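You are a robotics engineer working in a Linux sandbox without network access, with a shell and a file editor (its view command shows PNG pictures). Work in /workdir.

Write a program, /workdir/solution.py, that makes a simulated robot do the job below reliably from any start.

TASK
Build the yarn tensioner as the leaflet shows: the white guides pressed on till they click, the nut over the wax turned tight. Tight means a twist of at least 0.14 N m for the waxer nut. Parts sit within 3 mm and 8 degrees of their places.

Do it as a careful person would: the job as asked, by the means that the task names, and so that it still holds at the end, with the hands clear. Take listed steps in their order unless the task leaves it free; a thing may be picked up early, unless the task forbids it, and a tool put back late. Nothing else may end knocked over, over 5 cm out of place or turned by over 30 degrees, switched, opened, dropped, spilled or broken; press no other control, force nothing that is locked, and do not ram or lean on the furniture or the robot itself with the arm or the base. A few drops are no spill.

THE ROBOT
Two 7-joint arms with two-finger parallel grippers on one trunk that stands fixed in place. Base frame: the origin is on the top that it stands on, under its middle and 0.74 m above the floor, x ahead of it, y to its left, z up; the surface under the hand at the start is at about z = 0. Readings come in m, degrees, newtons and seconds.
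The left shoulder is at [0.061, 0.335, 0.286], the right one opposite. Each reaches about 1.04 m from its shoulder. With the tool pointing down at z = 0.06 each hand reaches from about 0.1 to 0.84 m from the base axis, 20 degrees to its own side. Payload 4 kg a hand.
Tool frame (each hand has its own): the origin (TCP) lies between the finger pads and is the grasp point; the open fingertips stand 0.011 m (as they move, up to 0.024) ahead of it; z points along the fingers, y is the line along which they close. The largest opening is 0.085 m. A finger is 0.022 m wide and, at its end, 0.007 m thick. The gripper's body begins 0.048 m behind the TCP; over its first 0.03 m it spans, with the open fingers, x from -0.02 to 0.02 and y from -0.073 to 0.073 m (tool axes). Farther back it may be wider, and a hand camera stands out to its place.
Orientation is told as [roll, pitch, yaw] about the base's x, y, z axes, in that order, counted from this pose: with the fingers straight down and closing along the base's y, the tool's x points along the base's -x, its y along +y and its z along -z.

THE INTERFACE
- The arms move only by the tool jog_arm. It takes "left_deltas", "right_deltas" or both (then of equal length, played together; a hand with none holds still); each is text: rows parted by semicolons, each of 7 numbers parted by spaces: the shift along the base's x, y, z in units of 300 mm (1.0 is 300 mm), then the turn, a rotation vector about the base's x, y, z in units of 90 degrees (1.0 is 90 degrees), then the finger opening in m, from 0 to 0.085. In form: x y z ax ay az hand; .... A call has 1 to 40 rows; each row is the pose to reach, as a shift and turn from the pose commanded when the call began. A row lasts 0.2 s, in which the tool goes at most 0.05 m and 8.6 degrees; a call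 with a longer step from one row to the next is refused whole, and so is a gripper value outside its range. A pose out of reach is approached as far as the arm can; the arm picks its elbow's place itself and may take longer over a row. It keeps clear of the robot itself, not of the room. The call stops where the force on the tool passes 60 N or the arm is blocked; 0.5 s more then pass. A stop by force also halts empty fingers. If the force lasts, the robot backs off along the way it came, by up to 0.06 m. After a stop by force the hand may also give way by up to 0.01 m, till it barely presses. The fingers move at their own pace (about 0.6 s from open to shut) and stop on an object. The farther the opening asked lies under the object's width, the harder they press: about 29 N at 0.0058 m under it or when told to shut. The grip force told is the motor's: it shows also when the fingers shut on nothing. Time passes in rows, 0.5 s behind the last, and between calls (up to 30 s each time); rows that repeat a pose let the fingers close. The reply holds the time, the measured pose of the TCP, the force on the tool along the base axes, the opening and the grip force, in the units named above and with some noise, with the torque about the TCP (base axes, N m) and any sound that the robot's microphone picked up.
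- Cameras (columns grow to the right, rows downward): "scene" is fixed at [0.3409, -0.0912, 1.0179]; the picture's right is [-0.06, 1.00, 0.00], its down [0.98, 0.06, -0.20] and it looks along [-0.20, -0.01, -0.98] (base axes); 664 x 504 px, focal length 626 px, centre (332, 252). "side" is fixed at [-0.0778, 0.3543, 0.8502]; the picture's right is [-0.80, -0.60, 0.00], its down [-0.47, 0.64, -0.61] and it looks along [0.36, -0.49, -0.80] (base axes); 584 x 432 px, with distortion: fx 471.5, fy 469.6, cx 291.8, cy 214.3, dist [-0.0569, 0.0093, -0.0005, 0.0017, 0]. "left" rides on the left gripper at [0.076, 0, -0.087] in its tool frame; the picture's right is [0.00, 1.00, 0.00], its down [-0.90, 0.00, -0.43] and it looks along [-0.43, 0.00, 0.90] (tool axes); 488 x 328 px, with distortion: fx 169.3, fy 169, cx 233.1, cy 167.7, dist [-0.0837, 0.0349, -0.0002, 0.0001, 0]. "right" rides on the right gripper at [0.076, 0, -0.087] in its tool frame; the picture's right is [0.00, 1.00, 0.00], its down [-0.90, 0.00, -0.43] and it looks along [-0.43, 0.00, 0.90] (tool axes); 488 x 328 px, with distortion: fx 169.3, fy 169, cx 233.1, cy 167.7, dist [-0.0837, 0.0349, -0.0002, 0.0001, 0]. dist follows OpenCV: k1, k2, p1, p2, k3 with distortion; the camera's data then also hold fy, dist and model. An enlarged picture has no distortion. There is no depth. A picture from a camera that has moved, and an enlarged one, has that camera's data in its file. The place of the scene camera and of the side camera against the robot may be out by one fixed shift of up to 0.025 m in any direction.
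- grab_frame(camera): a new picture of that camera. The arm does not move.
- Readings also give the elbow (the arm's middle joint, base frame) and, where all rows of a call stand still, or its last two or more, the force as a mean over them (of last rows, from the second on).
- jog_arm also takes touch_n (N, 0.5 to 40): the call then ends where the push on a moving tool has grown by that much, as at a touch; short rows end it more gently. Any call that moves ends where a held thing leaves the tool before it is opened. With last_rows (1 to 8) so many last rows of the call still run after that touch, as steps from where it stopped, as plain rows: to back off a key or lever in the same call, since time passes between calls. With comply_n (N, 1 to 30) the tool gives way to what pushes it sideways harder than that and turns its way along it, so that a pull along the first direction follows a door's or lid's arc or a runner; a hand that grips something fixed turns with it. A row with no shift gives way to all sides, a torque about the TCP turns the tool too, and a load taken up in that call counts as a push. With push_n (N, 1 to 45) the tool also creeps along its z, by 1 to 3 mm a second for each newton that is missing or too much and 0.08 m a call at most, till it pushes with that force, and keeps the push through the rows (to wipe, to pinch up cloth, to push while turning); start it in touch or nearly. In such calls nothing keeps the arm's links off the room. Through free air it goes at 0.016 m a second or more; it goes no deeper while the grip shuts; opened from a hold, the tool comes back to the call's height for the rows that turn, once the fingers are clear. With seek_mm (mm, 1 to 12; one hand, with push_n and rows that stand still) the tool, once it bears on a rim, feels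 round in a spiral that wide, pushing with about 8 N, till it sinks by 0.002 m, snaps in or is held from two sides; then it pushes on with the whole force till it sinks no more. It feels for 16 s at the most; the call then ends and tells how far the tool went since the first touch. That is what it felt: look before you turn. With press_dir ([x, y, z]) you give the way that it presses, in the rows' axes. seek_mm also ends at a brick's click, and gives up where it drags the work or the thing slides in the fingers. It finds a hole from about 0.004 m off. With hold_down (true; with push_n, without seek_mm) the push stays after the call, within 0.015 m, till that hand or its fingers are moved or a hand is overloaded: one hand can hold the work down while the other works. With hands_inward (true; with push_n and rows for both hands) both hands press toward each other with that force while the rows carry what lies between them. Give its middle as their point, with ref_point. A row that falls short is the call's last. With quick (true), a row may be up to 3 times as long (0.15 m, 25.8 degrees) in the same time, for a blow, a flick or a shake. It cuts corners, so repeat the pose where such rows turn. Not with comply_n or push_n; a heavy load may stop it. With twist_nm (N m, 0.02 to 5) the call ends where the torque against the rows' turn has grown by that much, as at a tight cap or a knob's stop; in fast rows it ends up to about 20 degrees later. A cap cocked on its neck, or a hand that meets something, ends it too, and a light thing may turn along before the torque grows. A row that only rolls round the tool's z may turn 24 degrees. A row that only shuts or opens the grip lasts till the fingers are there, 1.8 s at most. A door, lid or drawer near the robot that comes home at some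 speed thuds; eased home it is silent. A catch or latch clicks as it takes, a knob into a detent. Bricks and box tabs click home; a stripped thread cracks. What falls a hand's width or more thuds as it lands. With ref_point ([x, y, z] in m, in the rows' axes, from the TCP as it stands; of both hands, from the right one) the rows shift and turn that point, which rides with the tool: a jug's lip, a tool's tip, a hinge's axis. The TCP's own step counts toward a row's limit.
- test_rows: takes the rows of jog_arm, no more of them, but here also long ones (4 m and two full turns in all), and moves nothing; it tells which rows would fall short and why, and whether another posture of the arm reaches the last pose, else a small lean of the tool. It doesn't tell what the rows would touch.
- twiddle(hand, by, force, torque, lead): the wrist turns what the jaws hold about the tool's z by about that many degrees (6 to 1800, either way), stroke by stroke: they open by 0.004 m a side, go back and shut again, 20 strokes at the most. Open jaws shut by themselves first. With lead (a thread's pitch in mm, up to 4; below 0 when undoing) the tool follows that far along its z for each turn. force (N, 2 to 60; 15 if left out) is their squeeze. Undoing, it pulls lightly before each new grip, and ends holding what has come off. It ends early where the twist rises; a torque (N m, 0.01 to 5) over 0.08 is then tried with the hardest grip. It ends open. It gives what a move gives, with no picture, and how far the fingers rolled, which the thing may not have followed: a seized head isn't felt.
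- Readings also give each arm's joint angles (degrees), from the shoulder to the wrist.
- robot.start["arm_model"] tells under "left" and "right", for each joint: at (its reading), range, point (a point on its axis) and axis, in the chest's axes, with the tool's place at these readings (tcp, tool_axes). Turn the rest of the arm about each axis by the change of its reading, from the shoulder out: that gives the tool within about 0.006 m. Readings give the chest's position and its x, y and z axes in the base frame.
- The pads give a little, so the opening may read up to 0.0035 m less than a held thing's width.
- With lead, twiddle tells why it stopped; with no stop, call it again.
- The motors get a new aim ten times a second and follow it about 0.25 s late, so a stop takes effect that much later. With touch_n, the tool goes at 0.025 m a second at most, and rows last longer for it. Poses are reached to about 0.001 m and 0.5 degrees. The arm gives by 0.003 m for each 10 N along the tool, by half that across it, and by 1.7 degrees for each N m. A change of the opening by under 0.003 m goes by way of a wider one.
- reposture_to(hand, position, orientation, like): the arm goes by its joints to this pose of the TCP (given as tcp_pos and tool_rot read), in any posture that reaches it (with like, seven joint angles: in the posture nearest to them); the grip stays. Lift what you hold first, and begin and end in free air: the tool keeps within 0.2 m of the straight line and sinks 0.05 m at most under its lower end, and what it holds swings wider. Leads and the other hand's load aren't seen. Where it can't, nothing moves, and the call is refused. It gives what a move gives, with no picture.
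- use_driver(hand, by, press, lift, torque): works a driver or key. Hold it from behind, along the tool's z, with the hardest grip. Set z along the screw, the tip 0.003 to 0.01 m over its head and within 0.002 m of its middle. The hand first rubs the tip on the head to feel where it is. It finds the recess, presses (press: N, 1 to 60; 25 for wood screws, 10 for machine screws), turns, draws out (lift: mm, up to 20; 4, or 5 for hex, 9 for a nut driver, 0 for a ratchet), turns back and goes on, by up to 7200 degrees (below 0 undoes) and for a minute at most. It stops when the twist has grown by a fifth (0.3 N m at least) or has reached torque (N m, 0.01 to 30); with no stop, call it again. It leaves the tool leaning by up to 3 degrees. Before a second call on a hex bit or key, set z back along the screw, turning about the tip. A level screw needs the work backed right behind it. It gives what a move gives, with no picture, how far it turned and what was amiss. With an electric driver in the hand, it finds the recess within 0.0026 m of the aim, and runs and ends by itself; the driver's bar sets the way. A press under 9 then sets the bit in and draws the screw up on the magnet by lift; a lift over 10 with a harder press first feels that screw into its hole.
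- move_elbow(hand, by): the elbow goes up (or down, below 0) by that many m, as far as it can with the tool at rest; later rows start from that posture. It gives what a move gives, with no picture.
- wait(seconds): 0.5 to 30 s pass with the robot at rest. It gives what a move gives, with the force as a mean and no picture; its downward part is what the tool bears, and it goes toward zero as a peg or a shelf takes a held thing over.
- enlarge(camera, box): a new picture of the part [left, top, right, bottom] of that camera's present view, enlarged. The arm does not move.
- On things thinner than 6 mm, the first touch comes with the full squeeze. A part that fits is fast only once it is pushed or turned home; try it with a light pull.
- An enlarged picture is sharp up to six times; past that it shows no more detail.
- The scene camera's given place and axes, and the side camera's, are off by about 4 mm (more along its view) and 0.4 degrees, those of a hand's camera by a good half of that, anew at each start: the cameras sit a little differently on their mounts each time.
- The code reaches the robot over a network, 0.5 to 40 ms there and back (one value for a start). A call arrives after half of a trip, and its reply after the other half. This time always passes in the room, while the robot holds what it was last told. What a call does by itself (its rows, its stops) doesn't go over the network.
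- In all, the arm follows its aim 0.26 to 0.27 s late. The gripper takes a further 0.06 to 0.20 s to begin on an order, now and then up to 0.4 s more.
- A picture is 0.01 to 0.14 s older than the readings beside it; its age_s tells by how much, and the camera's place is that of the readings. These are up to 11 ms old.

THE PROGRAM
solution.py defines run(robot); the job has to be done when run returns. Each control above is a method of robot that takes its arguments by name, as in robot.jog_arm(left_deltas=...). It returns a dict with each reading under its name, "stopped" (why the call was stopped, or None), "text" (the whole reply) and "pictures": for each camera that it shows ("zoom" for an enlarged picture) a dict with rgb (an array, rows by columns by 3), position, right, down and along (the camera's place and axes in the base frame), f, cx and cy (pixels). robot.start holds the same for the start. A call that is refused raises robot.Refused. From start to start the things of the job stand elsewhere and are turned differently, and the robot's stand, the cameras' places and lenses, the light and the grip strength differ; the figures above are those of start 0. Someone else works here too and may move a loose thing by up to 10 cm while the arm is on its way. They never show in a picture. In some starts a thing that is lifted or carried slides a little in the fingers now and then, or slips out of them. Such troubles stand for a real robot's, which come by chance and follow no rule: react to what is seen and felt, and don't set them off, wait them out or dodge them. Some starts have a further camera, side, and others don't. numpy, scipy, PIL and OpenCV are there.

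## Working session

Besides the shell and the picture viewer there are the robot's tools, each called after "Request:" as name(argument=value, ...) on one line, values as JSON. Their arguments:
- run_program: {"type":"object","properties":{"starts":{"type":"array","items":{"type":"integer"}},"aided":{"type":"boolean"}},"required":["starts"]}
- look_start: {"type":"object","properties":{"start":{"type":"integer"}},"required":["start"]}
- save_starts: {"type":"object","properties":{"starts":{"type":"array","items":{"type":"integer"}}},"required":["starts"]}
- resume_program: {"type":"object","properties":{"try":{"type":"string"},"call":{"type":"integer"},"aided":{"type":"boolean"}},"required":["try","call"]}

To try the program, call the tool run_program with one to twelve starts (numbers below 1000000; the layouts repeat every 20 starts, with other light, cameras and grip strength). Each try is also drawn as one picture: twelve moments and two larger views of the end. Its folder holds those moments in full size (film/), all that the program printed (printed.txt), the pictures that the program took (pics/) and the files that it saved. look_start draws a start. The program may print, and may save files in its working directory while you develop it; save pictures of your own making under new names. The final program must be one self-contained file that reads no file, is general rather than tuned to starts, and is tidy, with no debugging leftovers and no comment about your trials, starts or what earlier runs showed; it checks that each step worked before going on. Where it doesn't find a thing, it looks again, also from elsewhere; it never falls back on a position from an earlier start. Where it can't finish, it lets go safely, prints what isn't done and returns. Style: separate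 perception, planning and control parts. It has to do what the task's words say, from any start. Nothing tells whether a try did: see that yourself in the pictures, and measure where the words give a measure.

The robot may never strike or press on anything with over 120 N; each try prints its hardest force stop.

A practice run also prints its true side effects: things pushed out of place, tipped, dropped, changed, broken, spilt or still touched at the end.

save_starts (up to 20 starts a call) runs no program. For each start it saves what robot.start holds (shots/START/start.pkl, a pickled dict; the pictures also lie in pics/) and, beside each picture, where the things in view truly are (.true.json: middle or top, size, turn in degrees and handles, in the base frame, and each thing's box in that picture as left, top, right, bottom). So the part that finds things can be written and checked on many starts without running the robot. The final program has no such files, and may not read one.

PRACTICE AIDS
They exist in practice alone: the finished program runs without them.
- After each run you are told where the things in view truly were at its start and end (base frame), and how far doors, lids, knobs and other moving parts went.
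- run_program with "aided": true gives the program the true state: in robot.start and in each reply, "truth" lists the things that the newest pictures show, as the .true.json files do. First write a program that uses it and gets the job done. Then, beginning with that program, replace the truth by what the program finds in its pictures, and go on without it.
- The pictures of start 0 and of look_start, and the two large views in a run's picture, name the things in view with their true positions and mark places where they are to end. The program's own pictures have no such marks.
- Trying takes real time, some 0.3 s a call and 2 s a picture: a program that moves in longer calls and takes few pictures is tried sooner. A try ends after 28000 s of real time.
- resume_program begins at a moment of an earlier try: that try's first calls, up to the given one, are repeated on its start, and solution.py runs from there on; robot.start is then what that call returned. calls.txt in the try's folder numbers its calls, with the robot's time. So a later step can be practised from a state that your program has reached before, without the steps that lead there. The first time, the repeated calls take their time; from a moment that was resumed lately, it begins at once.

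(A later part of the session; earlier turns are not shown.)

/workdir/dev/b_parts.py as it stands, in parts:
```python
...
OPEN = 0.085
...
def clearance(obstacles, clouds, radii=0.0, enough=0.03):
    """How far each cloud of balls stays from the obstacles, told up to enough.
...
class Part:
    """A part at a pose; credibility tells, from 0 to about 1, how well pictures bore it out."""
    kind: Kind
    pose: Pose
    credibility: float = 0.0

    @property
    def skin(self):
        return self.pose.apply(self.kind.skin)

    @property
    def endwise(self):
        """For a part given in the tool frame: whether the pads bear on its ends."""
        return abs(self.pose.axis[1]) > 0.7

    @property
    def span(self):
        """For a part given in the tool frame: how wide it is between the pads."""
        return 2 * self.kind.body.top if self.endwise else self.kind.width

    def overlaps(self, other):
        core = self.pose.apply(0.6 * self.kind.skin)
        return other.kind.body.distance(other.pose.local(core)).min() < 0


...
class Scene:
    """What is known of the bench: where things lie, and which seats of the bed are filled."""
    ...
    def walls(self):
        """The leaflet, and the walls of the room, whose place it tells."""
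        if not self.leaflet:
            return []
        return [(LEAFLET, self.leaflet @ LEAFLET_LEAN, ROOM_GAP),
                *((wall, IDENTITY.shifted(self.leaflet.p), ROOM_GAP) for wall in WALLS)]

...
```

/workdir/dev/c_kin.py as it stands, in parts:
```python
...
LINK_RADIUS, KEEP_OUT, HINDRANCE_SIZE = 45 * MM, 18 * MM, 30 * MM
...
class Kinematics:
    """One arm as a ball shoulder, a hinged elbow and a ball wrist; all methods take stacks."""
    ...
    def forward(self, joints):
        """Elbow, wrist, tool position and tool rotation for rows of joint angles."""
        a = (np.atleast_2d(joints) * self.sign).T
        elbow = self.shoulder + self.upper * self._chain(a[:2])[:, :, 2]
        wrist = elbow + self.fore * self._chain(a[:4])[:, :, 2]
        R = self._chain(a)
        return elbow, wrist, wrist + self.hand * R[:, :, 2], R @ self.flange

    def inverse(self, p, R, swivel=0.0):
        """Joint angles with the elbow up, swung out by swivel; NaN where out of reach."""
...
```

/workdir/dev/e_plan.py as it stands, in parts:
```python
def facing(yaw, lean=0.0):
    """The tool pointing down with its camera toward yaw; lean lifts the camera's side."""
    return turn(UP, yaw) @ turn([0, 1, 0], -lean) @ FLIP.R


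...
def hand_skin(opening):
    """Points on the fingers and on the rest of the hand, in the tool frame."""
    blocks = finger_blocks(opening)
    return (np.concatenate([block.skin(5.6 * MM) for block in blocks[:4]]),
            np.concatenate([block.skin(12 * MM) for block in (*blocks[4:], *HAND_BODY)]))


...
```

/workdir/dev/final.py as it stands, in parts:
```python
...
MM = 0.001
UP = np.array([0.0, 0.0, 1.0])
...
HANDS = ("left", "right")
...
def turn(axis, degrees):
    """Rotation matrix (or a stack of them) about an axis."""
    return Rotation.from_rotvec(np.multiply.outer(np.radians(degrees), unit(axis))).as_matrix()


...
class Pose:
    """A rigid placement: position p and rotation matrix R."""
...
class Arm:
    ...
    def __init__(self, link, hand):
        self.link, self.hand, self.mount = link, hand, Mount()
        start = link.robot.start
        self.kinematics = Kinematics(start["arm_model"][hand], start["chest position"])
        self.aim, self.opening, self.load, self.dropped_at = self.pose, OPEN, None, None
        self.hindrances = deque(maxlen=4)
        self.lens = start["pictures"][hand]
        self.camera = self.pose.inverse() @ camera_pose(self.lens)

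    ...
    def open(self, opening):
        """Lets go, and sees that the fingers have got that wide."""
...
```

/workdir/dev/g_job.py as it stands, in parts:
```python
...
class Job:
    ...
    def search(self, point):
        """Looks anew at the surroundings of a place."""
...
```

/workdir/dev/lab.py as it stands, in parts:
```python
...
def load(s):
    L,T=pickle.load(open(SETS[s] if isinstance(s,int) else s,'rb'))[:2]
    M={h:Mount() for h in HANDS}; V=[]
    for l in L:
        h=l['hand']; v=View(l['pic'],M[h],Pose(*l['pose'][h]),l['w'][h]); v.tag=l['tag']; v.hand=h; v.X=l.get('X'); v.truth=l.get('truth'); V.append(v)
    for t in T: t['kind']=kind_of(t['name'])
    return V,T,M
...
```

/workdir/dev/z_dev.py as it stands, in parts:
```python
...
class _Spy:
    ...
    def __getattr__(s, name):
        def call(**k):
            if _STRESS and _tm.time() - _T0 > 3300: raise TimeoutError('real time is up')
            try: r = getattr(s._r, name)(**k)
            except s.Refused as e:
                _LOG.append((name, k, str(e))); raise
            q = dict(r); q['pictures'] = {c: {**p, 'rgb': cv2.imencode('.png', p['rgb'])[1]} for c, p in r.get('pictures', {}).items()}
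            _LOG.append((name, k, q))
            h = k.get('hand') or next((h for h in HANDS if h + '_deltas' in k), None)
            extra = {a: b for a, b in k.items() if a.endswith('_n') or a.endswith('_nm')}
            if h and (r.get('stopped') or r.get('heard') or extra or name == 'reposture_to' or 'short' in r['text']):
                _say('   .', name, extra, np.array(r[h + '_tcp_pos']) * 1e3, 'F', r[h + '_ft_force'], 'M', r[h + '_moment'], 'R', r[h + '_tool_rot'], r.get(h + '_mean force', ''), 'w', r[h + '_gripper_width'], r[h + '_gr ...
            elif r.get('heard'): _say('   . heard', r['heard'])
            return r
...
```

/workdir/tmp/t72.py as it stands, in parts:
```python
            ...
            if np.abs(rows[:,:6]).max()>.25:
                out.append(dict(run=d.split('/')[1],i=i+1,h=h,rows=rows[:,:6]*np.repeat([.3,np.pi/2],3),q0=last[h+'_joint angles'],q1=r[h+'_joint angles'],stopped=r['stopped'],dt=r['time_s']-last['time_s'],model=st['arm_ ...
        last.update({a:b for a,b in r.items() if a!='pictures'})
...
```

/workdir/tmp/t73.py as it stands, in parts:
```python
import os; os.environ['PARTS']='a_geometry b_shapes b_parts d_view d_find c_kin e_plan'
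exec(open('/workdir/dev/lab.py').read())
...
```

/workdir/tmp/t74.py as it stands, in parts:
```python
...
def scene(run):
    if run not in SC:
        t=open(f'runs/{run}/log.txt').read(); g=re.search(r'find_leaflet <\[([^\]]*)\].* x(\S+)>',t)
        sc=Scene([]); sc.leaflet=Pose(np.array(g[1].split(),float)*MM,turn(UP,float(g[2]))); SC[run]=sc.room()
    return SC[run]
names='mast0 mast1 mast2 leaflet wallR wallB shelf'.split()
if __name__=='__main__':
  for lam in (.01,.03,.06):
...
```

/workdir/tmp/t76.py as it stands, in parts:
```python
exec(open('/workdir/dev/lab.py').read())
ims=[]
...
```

```bash
cd /workdir; cat > tmp/sum.sh <<'E'
#!/bin/bash
for d in runs/$1_*; do echo -n "${d##*_} blocked $(grep -c 'blocked\|short by' $d/log.txt) snaps $(grep -c -i 'snap\|click' $d/log.txt) thud $(grep -c -i 'thud' $d/log.txt) crack $(grep -c -i 'crack' $d/log.txt) search $(grep -c '> search ' $d/log.txt)/$(grep -c '> search_bench' $d/log.txt) close $(grep -c '> look_closely' $d/log.txt) picks $(grep -c '> pick' $d/log.txt) lowerF $(grep -c '= lower False' $d/log.txt) post $(grep -c 'posture' $d/log.txt) tw "; grep "= twist" $d/log.txt | tail -4 | awk '{s+=$NF} END {printf "%.3f", s/4}'; echo " n $(grep -c '= twist' $d/log.txt)"; done
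E
chmod +x tmp/sum.sh; tmp/sum.sh 017; tmp/sum.sh 016; grep -n "> pick\|!\|> fill\|> set_down\|left the tool\|look_closely\|> search" runs/017_start177/log.txt | cut -c1-215 | sed -n '14,75p'
```

```text
start141 blocked 0 snaps 2 thud 0 crack 0 search 0/0 close 11 picks 11 lowerF 0 post 3 tw 0.202 n 19
start143 blocked 0 snaps 2 thud 0 crack 0 search 0/0 close 11 picks 11 lowerF 0 post 3 tw 0.206 n 14
start145 blocked 0 snaps 2 thud 0 crack 0 search 1/0 close 12 picks 12 lowerF 0 post 4 tw 0.203 n 11
start148 blocked 1 snaps 2 thud 0 crack 0 search 0/0 close 11 picks 11 lowerF 3 post 4 tw 0.228 n 25
start150 blocked 0 snaps 2 thud 0 crack 0 search 0/0 close 11 picks 11 lowerF 0 post 3 tw 0.223 n 20
start152 blocked 0 snaps 2 thud 0 crack 0 search 2/1 close 16 picks 12 lowerF 0 post 7 tw 0.208 n 29
start155 blocked 0 snaps 2 thud 0 crack 0 search 0/0 close 11 picks 11 lowerF 0 post 4 tw 0.203 n 34
start159 blocked 0 snaps 2 thud 0 crack 0 search 1/0 close 12 picks 12 lowerF 1 post 3 tw 0.215 n 21
start160 blocked 1 snaps 2 thud 0 crack 0 search 1/0 close 13 picks 13 lowerF 0 post 2 tw 0.206 n 21
start162 blocked 0 snaps 2 thud 0 crack 0 search 0/0 close 12 picks 12 lowerF 0 post 4 tw 0.207 n 16
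start177 blocked 0 snaps 2 thud 2 crack 0 search 7/0 close 21 picks 19 lowerF 0 post 5 tw 0.184 n 32
start178 blocked 0 snaps 2 thud 0 crack 0 search 2/0 close 14 picks 14 lowerF 0 post 5 tw 0.193 n 15
start140 blocked 0 snaps 2 thud 0 crack 0 search 0/0 close 11 picks 11 lowerF 0 post 6 tw 0.218 n 21
start142 blocked 0 snaps 2 thud 0 crack 0 search 0/0 close 12 picks 12 lowerF 3 post 5 tw 0.238 n 46
start144 blocked 0 snaps 2 thud 0 crack 0 search 0/0 close 11 picks 11 lowerF 0 post 3 tw 0.192 n 20
start146 blocked 0 snaps 2 thud 0 crack 0 search 0/0 close 11 picks 11 lowerF 1 post 5 tw 0.201 n 24
start147 blocked 0 snaps 2 thud 0 crack 0 search 0/0 close 11 picks 11 lowerF 3 post 6 tw 0.233 n 14
start149 blocked 0 snaps 2 thud 0 crack 0 search 1/0 close 13 picks 13 lowerF 0 post 5 tw 0.206 n 32
start151 blocked 0 snaps 2 thud 0 crack 0 search 2/0 close 13 picks 13 lowerF 0 post 3 tw 0.186 n 13
start153 blocked 0 snaps 2 thud 0 crack 0 search 0/0 close 11 picks 11 lowerF 0 post 5 tw 0.213 n 12
start154 blocked 0 snaps 2 thud 0 crack 0 search 1/0 close 12 picks 12 lowerF 0 post 3 tw 0.201 n 23
start156 blocked 0 snaps 2 thud 0 crack 0 search 1/0 close 13 picks 13 lowerF 0 post 3 tw 0.185 n 9
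start157 blocked 0 snaps 2 thud 0 crack 0 search 3/0 close 15 picks 15 lowerF 1 post 5 tw 0.185 n 15
start158 blocked 1 snaps 2 thud 2 crack 0 search 5/1 close 20 picks 16 lowerF 0 post 6 tw 0.211 n 20
95: 315.5 #184   > look_closely  [274.6 498.6   7. ] 0.4200
96: 324.1 #188   = look_closely steel disc<[274.6 498.8   6.6] z[ 0. -0.  1.] x0.0>c0.69 
98: 324.1 #188   > pick  T(left p0 g<[ 0.   0.  18.9] z[ 0.  0. -1.] x120.0> o56 goal<[195.8 -54.3  46.1] z[-0.  0. -1.] x-165.0> c2.7)
105: 337.1 #199       . jog_arm {} [362.3 124.9 102.5] F [-0.1, 0.6, 0.6] M [-0.06, 0.03, 0.0] R [-0.1, -0.2, 110.2]  w 0.0323 0.0 stopped in row 23 (left hand): the held thing left the tool; the commanded pose is n
106: 342.2 #199    ! thread the steel disc has left the left fingers
108: 344.4 #201   > search  [362.3 124.9 102.5]
120: 354.7 #209   > look_closely  [214.2 -92.5  23.8] 0.4200
121: 367.3 #214   > look_closely  [438.  167.6   7.2] 0.4200
122: 389.1 #225   = look_closely steel disc<[438.3 167.3   6.6] z[-0.  0. -1.] x0.0>c0.55 (4s)
129: 389.1 #225    > pick  T(right p120 g<[ -3.6  13.4 -17.2] z[ 0.22 -0.84  0.5 ] x-75.0> o56 goal<[400.   67.2  35.5] z[-0.   -0.5  -0.87] x90.0> c10.5)
136: 423.3 #238    > set_down  <[400.6  67.4  38.1] z[-0.   -0.49 -0.87] x90.0>
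137: 423.3 #239        . jog_arm {} [523.6  78.5 210. ] F [-0.1, -0.5, 0.9] M [0.03, 0.04, 0.05] R [3.9, 48.5, -126.2]  w 0.0324 0.1 stopped in row 14 (right hand): the held thing left the tool; the commanded pose i
138: 426.9 #239     ! set_down the steel disc has left the right fingers
139: 426.9 #239    ! relay the steel disc has left the right fingers
141: 427.8 #240   > search  [523.6  78.5 210. ]
153: 448.5 #251   > look_closely  [461.1 157.9   6.1] 0.4200
154: 483.2 #264   = look_closely steel disc<[461.2 158.    6.6] z[ 0. -0. -1.] x0.0>c0.53 (4s)
162: 483.2 #264    > pick  T(right p120 g<[-12.    7.  -17.2] z[ 0.75 -0.43  0.5 ] x-30.0> o56 goal<[400.   67.2  35.5] z[-0.   -0.5  -0.87] x90.0> c10.5)
168: 509.0 #274    > set_down  <[400.5  68.1  37.1] z[ 0.   -0.51 -0.86] x90.0>
169: 512.3 #276        . jog_arm {} [325.2 280.9 116.6] F [0.9, -1.8, 0.1] M [0.01, 0.01, 0.0] R [-3.7, 26.2, -106.0]  w 0.0322 0.1 stopped in row 7 (right hand): the held thing left the tool; the commanded pose is 
170: 514.1 #276     ! set_down the steel disc has left the right fingers
171: 514.1 #276    ! relay the steel disc has left the right fingers
173: 516.1 #278   > search  [325.2 280.9 116.6]
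185: 533.5 #288   > look_closely  [378.8 276.3  13.3] 0.4200
186: 571.1 #305   = look_closely steel disc<[379.2 275.3  15.4] z[-0.  0. -1.] x0.0>c0.53 (4s)
192: 571.1 #305    > pick  T(right p120 g<[  0.   13.9 -17.2] z[-0.   -0.87  0.5 ] x-90.0> o56 goal<[375.   92.2  35.5] z[-0.   -0.5  -0.87] x90.0> c11.0)
198: 602.2 #318    > set_down  <[375.2  91.9  37.5] z[-0.   -0.48 -0.88] x89.9>
199: 602.2 #319        . jog_arm {} [392.7 258.2 203.7] F [1.9, -0.2, 2.1] M [-0.14, 0.05, 0.11] R [1.4, 60.0, -91.4]  w 0.0325 0.0 stopped in row 8 (right hand): the held thing left the tool; the commanded pose is 
200: 604.7 #319     ! set_down the steel disc has left the right fingers
201: 604.7 #319    ! relay the steel disc has left the right fingers
203: 605.6 #320   > search  [392.7 258.2 203.7]
215: 620.8 #328   > look_closely  [374.7 282.5  14.5] 0.4200
216: 653.6 #343   = look_closely steel disc<[375.8 280.7  15.5] z[-0.    0.01 -1.  ] x1.0>c0.57 (4s)
222: 653.6 #343    > pick  T(right p120 g<[  0.   13.9 -17.2] z[-0.   -0.87  0.5 ] x-90.0> o56 goal<[375.   92.2  35.5] z[-0.   -0.5  -0.87] x90.0> c11.1)
228: 687.7 #358    > set_down  <[375.7  90.8  38.1] z[-0.   -0.48 -0.88] x89.9>
230: 709.3 #366   > look_closely  [375.1  75.6  21.3] 0.4200
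231: 733.3 #378   = look_closely steel disc<[376.4  74.7  21. ] z[ 0. -1.  0.] x90.2>c0.63 
239: 733.3 #378    > pick  T(left p45 g<[ 8.1 -0.  20.1] z[-0.71  0.   -0.71] x180.0> o56 goal<[396.   7.  27.] z[ 0.35 -0.61 -0.71] x-60.0> c6.4)
245: 760.7 #390    > set_down  <[395.3   6.5  27.2] z[ 0.36 -0.62 -0.7 ] x-60.0>
247: 784.7 #401   > look_closely  [400.5   0.4   8.3] 0.4200
248: 797.2 #409   = look_closely steel disc<[401.2  -3.6   7. ] z[0. 0. 1.] x-0.0>c0.64 
250: 797.2 #409   > pick  T(left p0 g<[ 0.   0.  18.9] z[ 0.  0. -1.] x45.0> o56 goal<[195.8 -54.3  46.1] z[-0.  0. -1.] x-165.0> c2.3)
268: 830.8 #433  > fill  the brass cup on the outer post
269: 830.8 #433   > look_closely  [236.  343.   15.9] 0.4200
270: 837.1 #437   = look_closely brass cup<[235.9 343.3  15.8] z[0. 0. 1.] x-0.0>c0.72 
272: 837.1 #437   > pick  T(right p0 g<[ 0.   0.  18.9] z[ 0.  0. -1.] x30.0> o56 goal<[261.2 -54.   55.9] z[-0.  0. -1.] x0.0> c3.2)
291: 879.3 #463  > fill  the brass cup on the middle post
292: 879.3 #463   > look_closely  [ 59.2 702.1  14.6] 0.4200
293: 891.6 #470   > search  [ 59.2 702.1  14.6]
303: 900.0 #476   > look_closely  [146.7 429.2   7. ] 0.3900
304: 908.6 #481   = look_closely brass cup<[147.2 428.5   6.3] z[ 0. -0.  1.] x0.0>c0.71 
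306: 908.6 #481   > pick  T(left p32 g<[ 2.1  2.1 21.3] z[-0.37 -0.37 -0.85] x45.0> o56 goal<[197.4 -51.1  58.2] z[-0.46 -0.26 -0.85] x30.3> c4.8)
313: 921.5 #491       . jog_arm {} [293.9 277.3  82. ] F [-0.3, -0.4, -0.5] M [-0.08, 0.0, -0.02] R [-2.8, -26.9, -138.6]  w 0.0322 0.2 stopped in row 11 (left hand): the held thing left the tool; the commanded pose
314: 924.2 #491    ! thread the brass cup has left the left fingers
316: 926.9 #493   > search  [293.9 277.3  82. ]
326: 939.0 #500   > look_closely  [241.8 370.2  16.4] 0.4200
327: 945.9 #505   = look_closely brass cup<[241.9 370.1  15.7] z[0. 0. 1.] x-0.0>c0.72 
329: 945.9 #505   > pick  T(left p22 g<[ 0.3  0.2 21.4] z[-0.32 -0.19 -0.93] x30.0> o56 goal<[195.1 -52.4  58.3] z[-0.27 -0.26 -0.93] x45.2> c4.2)
347: 978.9 #529  > fill  the red weight on the outer post
348: 978.9 #529   > look_closely  [353.4 352.1  18.7] 0.4200
349: 987.8 #534   = look_closely red weight<[353.3 351.9  18.6] z[-0.  0.  1.] x0.0>c0.66 
351: 987.8 #534   > pick  T(left p0 g<[ 0.   0.  22.2] z[ 0.  0. -1.] x-30.0> o38 goal<[261.2 -54.3  65.3] z[-0.01  0.   -1.  ] x-165.0> c2.2)
```

```bash
cd /workdir; grep -h -B3 -A3 'blocked\|short by' runs/017_start1{48,60}/log.txt | cut -c1-330; for s in 016_start142 016_start147 017_start148; do echo == $s; grep -B7 "= lower False" runs/$s/log.txt | grep -v fit_bed | cut -c1-190; done
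```

```text
   0.0 #3       . reposture_to {} [506.4 118.3 373.8] F [-0.2, -0.5, -0.4] M [0.04, 0.02, 0.03] R [1.1, -0.6, 41.6]  w 0.0851 0.1 stopped (left hand): the arm was blocked; the commanded pose is now the measured one  
   3.3 #4       . reposture_to {} [ 259.8 -330.   340. ] F [0.2, 0.6, -0.8] M [0.03, -0.01, 0.01] R [0.1, -0.1, 179.7]  w 0.0849 0.0   
  25.0 #22   = find_leaflet <[ 473.2 -133.3    0. ] z[0. 0. 1.] x-87.0> 
  48.5 #43   = find_boards [<[315.3 177.9  -0. ] z[-0.   -0.01  1.  ] x89.9> <[ 286.6 -402.    -0.1] z[0.01 0.   1.  ] x87.1>] 
--
   0.0 #3       . reposture_to {} [476.6 168.1 368.4] F [0.2, -0.4, -0.7] M [0.0, 0.0, 0.0] R [1.1, -4.0, 59.2]  w 0.0852 0.0 stopped (left hand): the arm was blocked; the commanded pose is now the measured one  
   3.9 #4       . reposture_to {} [ 259.6 -329.9  339.8] F [0.1, 0.5, -0.2] M [-0.04, -0.01, 0.0] R [0.2, 0.1, -180.0]  w 0.0852 0.0   
  25.7 #22   = find_leaflet <[434.9 -49.4   0. ] z[0. 0. 1.] x-89.0> 
  49.4 #43   = find_boards [<[ 261.5 -359.2   -0. ] z[-0. -0.  1.] x86.0> <[263.  238.7  -0. ] z[0.   0.01 1.  ] x84.3>] 
== 016_start142
 261.4 #138    = fit_held porcelain guide<[ 0.2  0.  16.8] z[ 0.01 -0.   -1.  ] x0.1>c0.77 
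 261.4 #138   > thread  the porcelain guide on the pin by the waxer
 269.9 #143    = fit_held porcelain guide<[-0.  -0.5 15.7] z[ 0.01 -0.   -1.  ] x0.1>c0.64 
 269.9 #144    > lower  the porcelain guide on the pin by the waxer <[158.1  -1.8  52.9] z[-0.01  0.01 -1.  ] x127.7> 0.0000
 271.5 #146        . jog_arm {'touch_n': 5} [157.8  -1.   66. ] F [-0.5, 0.2, 0.2] M [0.03, 0.03, 0.02] R [-0.1, 0.6, -52.2]  w 0.0179 20.7 stopped in row 9 (right hand): the force on the to
 273.8 #146    = lower False 
 276.5 #149    = fit_held porcelain guide<[ 0.1 -0.1 15.9] z[ 0.01 -0.   -1.  ] x0.1>c0.65 
 276.5 #150    > lower  the porcelain guide on the pin by the waxer <[157.9  -1.6  52.5] z[-0.01  0.   -1.  ] x127.7> 0.0000
 278.0 #152        . jog_arm {'touch_n': 5} [157.2  -1.3  66.2] F [-0.5, 2.4, 0.3] M [0.1, 0.04, 0.03] R [-0.3, 0.4, -52.2]  w 0.0179 21.2 stopped in row 9 (right hand): the force on the too
 280.2 #152    = lower False 
 282.9 #155    = fit_held porcelain guide<[ 0.1 -0.2 15.5] z[ 0.01 -0.   -1.  ] x0.1>c0.65 
 282.9 #156    > lower  the porcelain guide on the pin by the waxer <[159.3  -3.5  52. ] z[-0.01  0.   -1.  ] x127.7> 0.0000
 284.4 #158        . jog_arm {'touch_n': 5} [159.1  -4.1  69.1] F [0.1, -1.2, -0.1] M [0.0, 0.01, 0.02] R [-0.4, 0.3, -52.2]  w 0.0179 20.9 stopped in row 6 (right hand): the force on the to
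 286.1 #158    = lower False 
== 016_start147
 199.3 #113    = fit_held porcelain guide<[-0.5 -1.8 18.1] z[ 0. -0. -1.] x0.1>c0.69 
 199.3 #113   > thread  the porcelain guide on the pin by the waxer
 214.1 #119    = fit_held porcelain guide<[-1.8  0.6 15.6] z[ 0.02 -0.   -1.  ] x0.1>c0.57 
 214.1 #120    > lower  the porcelain guide on the pin by the waxer <[ 114.  -187.7   52.5] z[-0.01 -0.   -1.  ] x173.1> 0.0000
 216.1 #122        . jog_arm {'touch_n': 5} [ 113.1 -187.6   64.9] F [-2.6, 0.3, -0.6] M [0.02, 0.08, -0.01] R [0.0, 1.0, -6.8]  w 0.0177 21.7 stopped in row 10 (left hand): the force on the
 218.5 #122    = lower False 
 221.5 #125    = fit_held porcelain guide<[-1.9  0.5 15.8] z[ 0.01 -0.01 -1.  ] x0.1>c0.64 
 221.5 #126    > lower  the porcelain guide on the pin by the waxer <[ 113.4 -187.5   53.1] z[-0.01 -0.01 -1.  ] x173.2> 0.0000
 223.0 #128        . jog_arm {'touch_n': 5} [ 112.7 -187.6   66. ] F [-3.1, 1.1, 0.3] M [0.03, 0.1, 0.0] R [-0.1, 0.5, -6.7]  w 0.0177 21.9 stopped in row 11 (left hand): the force on the to
 226.2 #128    = lower False 
 229.2 #131    = fit_held porcelain guide<[-1.8  0.2 15.3] z[ 0.01 -0.01 -1.  ] x0.1>c0.58 
 229.2 #132    > lower  the porcelain guide on the pin by the waxer <[ 116.1 -187.6   52. ] z[-0.01 -0.01 -1.  ] x173.2> 0.0000
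 230.8 #134        . jog_arm {'touch_n': 5} [ 116.1 -187.9   69.2] F [0.4, -0.1, 1.4] M [0.02, -0.02, 0.0] R [-0.6, 0.4, -6.7]  w 0.0177 21.6 stopped in row 6 (left hand): the force on the t
 232.4 #134    = lower False 
== 017_start148
 190.0 #115    = fit_held porcelain guide<[-1.  -0.4 16.6] z[-0.17  0.   -0.99] x0.0>c0.66 
 190.0 #115   > thread  the porcelain guide on the pin by the waxer
 199.8 #120    = fit_held porcelain guide<[-0.5  0.6 15.7] z[-0.16  0.01 -0.99] x0.0>c0.69 
 199.8 #121    > lower  the porcelain guide on the pin by the waxer <[277.9  30.9  47.1] z[-0.07 -0.15 -0.99] x60.4> 0.0000
 201.7 #123        . jog_arm {'touch_n': 5} [278.   31.2  68.1] F [-0.5, 0.0, 0.5] M [-0.03, 0.02, -0.01] R [0.7, -9.3, -119.9]  w 0.0175 26.8 stopped in row 4 (right hand): the force on the
 203.0 #123    = lower False 
 205.5 #126    = fit_held porcelain guide<[-0.1  0.4 15.2] z[-0.16  0.01 -0.99] x0.0>c0.67 
 205.5 #127    > lower  the porcelain guide on the pin by the waxer <[277.9  30.5  47.3] z[-0.07 -0.15 -0.99] x60.3> 0.0000
 207.1 #129        . jog_arm {'touch_n': 5} [278.1  30.1  67.8] F [0.3, -0.9, 0.4] M [0.0, 0.03, 0.02] R [0.7, -9.2, -119.4]  w 0.0175 26.7 stopped in row 3 (right hand): the force on the to
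 208.2 #129    = lower False 
 210.7 #132    = fit_held porcelain guide<[ 0.1  0.1 14.9] z[-0.15  0.01 -0.99] x0.0>c0.66 
 210.7 #133    > lower  the porcelain guide on the pin by the waxer <[277.   28.6  46.8] z[-0.07 -0.14 -0.99] x60.3> 0.0000
 212.2 #135        . jog_arm {'touch_n': 5} [277.1  28.6  67.9] F [0.8, 0.6, 0.4] M [0.01, 0.0, 0.0] R [0.7, -9.2, -119.4]  w 0.0175 26.4 stopped in row 4 (right hand): the force on the tool
 213.5 #135    = lower False 
```

```bash
cd /workdir; cat > tmp/t78.py <<'E'
import re,sys,glob,numpy as np
np.set_printoptions(precision=1,suppress=True)
for d in sorted(glob.glob('runs/01[67]_*/log.txt')):
    out=[]; cur=None
    for l in open(d):
        m=re.search(r'> pick  T\((\w+) (p\d+)',l)
        if m: cur=[m[2],[],'']; out.append(cur)
        m=re.search(r'fit_held ([a-z ]+)<\[([^\]]*)\] z\[([^\]]*)\]',l)
        if m: cur[1].append((m[1],np.array(m[2].split(),float),np.array(m[3].split(),float)))
        if 'left the tool' in l or ('has left' in l and not cur[2]): cur[2]='DROP'
    s=[]
    for p,f,dr in out:
        if dr: s.append(f'{p} DROP')
        elif len(f)>1:
            dp=f[1][1]-f[0][1]; a=np.degrees(np.linalg.norm(f[1][2]-f[0][2]))
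            if np.linalg.norm(dp)>2 or a>4: s.append(f'{p} {f[0][0]} {dp} {a:.0f}')
    print(d[5:17],len(out),s)
E
python tmp/t78.py
```

```text
016_start140 11 ['p45 porcelain guide [-0.4  2.8 -0.3] 1']
016_start142 12 ['p22 steel disc [0.6 2.4 0.2] 0', 'p0 brass cup [ 0.7 -2.   0.2] 0', 'p0 wax roll [-0.2 -2.5  0. ] 0']
016_start144 11 ['p0 steel disc [ 0.3  3.  -0.1] 0', 'p0 brass cup [-1.1  3.3 -0.4] 1', 'p0 blue weight [ 1.6 -2.   0.6] 0']
016_start146 11 ['p0 steel disc [-1.2  1.3 -1. ] 1', 'p0 red weight [-0.7  2.9 -0.2] 1']
016_start147 11 ['p0 porcelain guide [-1.3  2.4 -2.5] 1', 'p0 red weight [-1.9  1.5 -0.7] 1']
016_start149 13 ['p32 porcelain guide [-1.7  0.  -1.5] 1', 'p0 blue weight [ 1.2 -0.9  2.1] 0']
016_start151 13 ['p0 porcelain guide [0.7 0.1 2.9] 1', 'p22 steel disc [ 2.  -1.3 -0.1] 1', 'p0 steel disc [-0.4  2.7 -0.3] 1', 'p0 brass cup [-0.8 -2.6  2.1] 1', 'p0 DROP', 'p0 wax roll [-0.9 -2.8  0.2] 0', 'p32 wax cover [1.3 1.3 1.5] 2', 'p0 DROP']
016_start153 11 ['p0 red weight [-1.8  1.4 -0.3] 0']
016_start154 12 ['p0 wax roll [-0.1  0.7  4.9] 1']
016_start156 13 ['p0 steel disc [0.7 2.3 0.5] 1', 'p0 brass cup [-1.   3.5 -0.2] 1', 'p12 red weight [0.9 3.  0.4] 1', 'p0 wax cover [-0.6 -2.5 -0.4] 0']
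016_start157 15 ['p12 porcelain guide [ 1.6 -1.6  0.5] 0', 'p32 DROP', 'p0 blue weight [-1.6 -0.5 -1.1] 1', 'p0 DROP', 'p0 wax cover [-0.2  0.3 -3.1] 0', 'p0 waxer nut [ 0.2  2.2 -0.2] 0']
016_start158 16 ['p32 porcelain guide [-2.1  2.4 -2.2] 2', 'p0 DROP', 'p0 DROP', 'p0 DROP', 'p0 brass cup [ 0.2  4.2 -0.2] 1', 'p0 blue weight [-1.9  2.3 -0.5] 1', 'p0 wax cover [-1.6  2.6 -1. ] 0']
017_start141 11 []
017_start143 11 ['p0 porcelain guide [2.1 0.3 0.5] 1', 'p0 steel disc [2.2 0.4 0.6] 1', 'p0 steel disc [2.2 1.4 0.4] 1', 'p0 brass cup [2.4 0.8 0.3] 1', 'p0 brass cup [2.  0.9 0.6] 2', 'p0 red weight [1.2 2.8 0.5] 1']
017_start145 12 []
017_start148 11 ['p0 steel disc [0.  2.6 0.1] 1', 'p0 brass cup [ 0.8 -2.1  0.5] 0', 'p0 brass cup [1.5 2.9 0.6] 0', 'p0 wax roll [-0.1 -2.9 -0.1] 1']
017_start150 11 ['p0 steel disc [ 0.8 -2.5  0.7] 0', 'p12 steel disc [ 1.1 -2.7  0.1] 1', 'p22 brass cup [1.6 0.1 2.2] 3', 'p0 brass cup [ 1.5 -2.2  0.4] 2', 'p12 red weight [ 0.4 -2.2  0.6] 1']
017_start152 12 []
017_start155 11 ['p0 brass cup [0.7 2.3 0.6] 1', 'p0 red weight [-1.1  3.1 -0.4] 1']
017_start159 12 ['p0 red weight [-1.6 -0.9 -0.9] 0']
017_start160 13 []
017_start162 12 ['p0 red weight [-0.8  2.6 -0.2] 0', 'p0 wax roll [-1.6  1.5 -0.1] 1']
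017_start177 19 ['p60 porcelain guide [ 1.9 -1.4  1.5] 1', 'p12 porcelain guide [1.2 1.9 0.1] 1', 'p0 DROP', 'p120 DROP', 'p120 DROP', 'p120 DROP', 'p32 DROP', 'p0 DROP', 'p0 waxer nut [-1.2  2.9 -0.4] 1']
017_start178 14 ['p32 porcelain guide [ 0.2 -2.4  0.2] 1', 'p0 DROP', 'p0 DROP', 'p0 red weight [-0.4 -2.3  0.9] 1', 'p0 wax cover [ 0.4 -2.3  0.4] 0']
```

```bash
cd /workdir; cat > tmp/t79.py <<'E'
import os; os.environ['PARTS']='a_geometry b_shapes b_parts d_view d_find c_kin e_plan'
exec(open('/workdir/dev/lab.py').read())
import re,json
if not os.path.exists('tmp/starts.pkl'):
    S=[]
    for d in sorted(glob.glob('runs/01[3-7]_*/calls.pkl')):
        try: st,L=pickle.load(open(d,'rb'))
        except Exception: continue
        g=re.search(r'find_leaflet <\[([^\]]*)\].* x(\S+)>',open(d[:-9]+'log.txt').read())
        S.append((d[5:-10],{k:v for k,v in st.items() if k!='pictures'},np.array(g[1].split(),float)*MM,float(g[2]),[{k:v for k,v in r.items() if k!='pictures'} for n,k,r in L[2:4]]))
    pickle.dump(S,open('tmp/starts.pkl','wb'))
S=pickle.load(open('tmp/starts.pkl','rb'))
def links(K,Q):
    elbow,wrist,p,R=K.forward(Q); upper=K.shoulder*.6+elbow*.4
    return np.concatenate([np.linspace(a,b,10,axis=1) for a,b in((upper,elbow),(elbow,wrist),(wrist,p-.17*R[:,:,2]))],axis=1)
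def room(K,Q,sc):
    _,_,p,R=K.forward(Q); cloud=p[:,None]+np.concatenate(hand_skin(OPEN))@np.swapaxes(R,1,2)
    return np.array([min(clearance([o],links(K,Q),LINK_RADIUS,.3).min(),clearance([o],cloud,0,.3).min()) for o in sc.walls()])*1e3
if __name__=='__main__':
  for name,st,lp,ly,rep in S:
    sc=Scene([]); sc.leaflet=Pose(lp,turn(UP,ly))
    for h,r in zip(HANDS,rep):
        K=Kinematics(st['arm_model'][h],st['chest position']); q0=np.array(st[h+'_joint angles']); q1=K.inverse(np.array([.26,K.shoulder[1],.34]),facing(0))[0]
        c=room(K,np.linspace(q0,q1,40),sc)
        if c.min()<25 or r['stopped']:
            print(name,h,np.array(st[h+'_tcp_pos']),q0,'start',room(K,q0,sc).round(),'way',c.round(),bool(r['stopped']))
        if r['stopped']: q=np.array(r[h+'_joint angles']); print('   ',q,(q-q0)/(q1-q0),room(K,q,sc),K.forward(q)[:2],lp)
  print(len(S))
  for h in HANDS: 
    print(np.percentile([s[1][h+'_tcp_pos']+s[1][h+'_joint angles'] for s in S],[0,10,50,90,100],axis=0))
E
python tmp/t79.py
```

```text
013_start44 left [0.54 0.08 0.34] [ 18.1  34.4 -21.5  54.2  12.   93.2 144.6] start [147. 172. 300.  35.] way [147. 172. 300.  16.] False
013_start48 left [0.54 0.01 0.31] [ 26.4  40.3 -17.1  49.9  11.   91.1 140.5] start [ 44.  88. 300.  73.] way [ 44.  88. 300.   9.] False
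013_start53 left [0.54 0.04 0.33] [ 23.1  36.9 -17.   52.1  10.1  92.2 143.5] start [136. 163. 300.  51.] way [136. 163. 300.  19.] False
013_start54 left [0.54 0.   0.32] [ 27.4  40.9 -17.   46.7  11.1  93.6 140.3] start [ 73. 105. 300.  61.] way [ 73. 105. 300.   4.] False
015_start120 left [0.54 0.09 0.33] [ 13.9  34.4 -27.6  58.   15.2  90.7 143. ] start [ 41.  55. 300.  48.] way [ 41.  55. 300.   8.] False
016_start154 left [0.54 0.03 0.3 ] [ 23.5  38.1 -18.   54.3  11.   89.  142. ] start [ 68. 105. 300.  72.] way [ 68. 105. 300.  16.] False
017_start148 left [0.54 0.02 0.35] [ 29.5  38.6  -7.2  43.4   4.4  98.3 145.4] start [ 76.  89. 300.  26.] way [ 76.  89. 300. -14.] True
    [ 22.9  26.2  -5.4  60.4   3.3  94.3 110.9] [0.22 0.23 0.25 0.24 0.25 0.25 0.24] [ 97.61 107.44 300.     2.59] (array([[0.23, 0.26, 0.66]]), array([[0.51, 0.11, 0.68]])) [ 0.47 -0.13  0.  ]
017_start159 right [ 0.47 -0.55  0.25] [  -6.9   25.    32.3   88.2  -13.8   70.9 -138.7] start [299. 240.  10. 124.] way [276. 240.  10. 109.] False
017_start160 left [0.54 0.04 0.33] [ 22.   37.9 -21.6  49.7  13.1  94.2 141.6] start [ 45.  50. 300.  44.] way [ 45.  50. 300.  -2.] True
    [ 15.8  19.4 -12.3  72.2   8.1  89.7  93.3] [0.28 0.35 0.43 0.35 0.38 0.38 0.34] [ 88.88  88.86 300.     7.25] (array([[0.19, 0.29, 0.68]]), array([[0.47, 0.15, 0.68]])) [ 0.43 -0.05  0.  ]
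017_start177 left [0.5  0.37 0.35] [  28.5   23.    53.    77.7  -18.2   88.1 -157.1] start [152. 158. 300.  21.] way [152. 158. 300.  21.] False
48
[[   0.37   -0.04    0.25  -56.5   -50.4   -94.4    43.4   -28.3    68.   -160.1 ]
 [   0.39    0.02    0.26  -28.89   15.08  -64.59   53.08  -10.16   70.28 -148.57]
 [   0.45    0.16    0.3     5.85   23.55  -28.3    87.85   11.8    81.7   141.55]
 [   0.54    0.34    0.35   36.72   38.25   45.09   95.32   29.39   91.85  149.66]
 [   0.58    0.41    0.35  135.4    44.3    81.5    98.9    49.6    98.3   153.9 ]]
[[   0.37   -0.6     0.24  -47.4   -39.8   -87.3    77.7   -27.     68.   -147.8 ]
 [   0.38   -0.52    0.25  -30.67   14.44  -68.08   80.82  -18.1    70.84 -141.21]
 [   0.45   -0.23    0.3    -1.9    24.3   -35.25   86.85   12.5    80.45  138.85]
 [   0.5    -0.09    0.34   43.55   33.13   64.66   94.65   31.67   87.65  143.44]
 [   0.52   -0.01    0.35  120.5    40.1    76.    103.9    40.2    89.9   146.1 ]]
```

```bash
cd /workdir; ls dev tmp | head -150; cat dev/make.sh; wc -l dev/*.py
```

```text
dev:
a_geometry.py
b_parts.py
b_shapes.py
base.py
c_kin.py
d_find.py
d_view.py
e_plan.py
ed.py
ex2.py
ex3.py
ex4.py
ex5.py
ex6.py
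ex7.py
f_control.py
final.py
g_job.py
lab.py
make.sh
ortho.py
replay.py
shapefit.py
view.py
xbase.py
z_dev.py

tmp:
a.png
b.png
cal.pkl
cal2.pkl
close_013_start41.pkl
close_013_start43.pkl
close_013_start44.pkl
close_013_start45.pkl
close_013_start48.pkl
close_013_start50.pkl
close_013_start52.pkl
close_013_start53.pkl
close_013_start54.pkl
close_013_start55.pkl
close_013_start56.pkl
close_013_start59.pkl
closelab.py
col0.pkl
col1.pkl
dev_bak1
dev_bak2
dev_bak3
dev_bak4
dev_bak5
dev_bak6
e1.py
e2.py
e3.py
e4.py
e5.py
f101.txt
f103.txt
f110.txt
f117.txt
held_011_start20.pkl
held_011_start22.pkl
held_011_start27.pkl
held_011_start29.pkl
held_011_start31.pkl
held_011_start36.pkl
held_011_start37.pkl
held_011_start38.pkl
label.pkl
lint.py
moves.pkl
nutexp.py
o0.txt
o1
o1.txt
o2
o2.txt
prof
replay.txt
resume.txt
snap.py
starts.pkl
sum.sh
sw.npy
t1.py
t10.py
t11.py
t12.py
t13.py
t14.py
t15.py
t16.py
t17.py
t18.py
t19.py
t2.py
t20.py
t21.py
t22.py
t23.py
t3.py
t30.py
t31.py
t32.py
t33.py
t34.py
t35.py
t36.py
t37.py
t38.py
t39.py
t4.py
t40.py
t41.py
t42.py
t43.py
t44.py
t45.py
t46.py
t47.py
t48.py
t49.py
t5.py
t50.py
t51.py
t52.py
t53.py
t54.py
t55.py
t56.py
t57.py
t6.py
t60.py
t61.py
t62.py
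t63.py
t64.py
t65.py
t66.py
t67.py
t68.py
t69.py
t7.py
t70.py
t71.py
t72.py
t73.py
#!/bin/bash
cd /workdir/dev; cat a_geometry.py b_shapes.py b_parts.py d_view.py d_find.py c_kin.py e_plan.py f_control.py g_job.py > final.py
if [ "$1" = final ]; then cp final.py ../solution.py; else (cat final.py; echo "_STRESS = ${1:-0}"; cat z_dev.py) > ../solution.py; fi
python -c "import ast;ast.parse(open('/workdir/solution.py').read())"
   105 dev/a_geometry.py
   275 dev/b_parts.py
   130 dev/b_shapes.py
    32 dev/base.py
    90 dev/c_kin.py
   415 dev/d_find.py
   161 dev/d_view.py
   513 dev/e_plan.py
     8 dev/ed.py
    15 dev/ex2.py
    39 dev/ex3.py
    38 dev/ex4.py
    44 dev/ex5.py
    23 dev/ex6.py
    29 dev/ex7.py
   201 dev/f_control.py
  2457 dev/final.py
   567 dev/g_job.py
    42 dev/lab.py
    19 dev/ortho.py
    23 dev/replay.py
    24 dev/shapefit.py
    22 dev/view.py
    53 dev/xbase.py
   139 dev/z_dev.py
  5464 total
```

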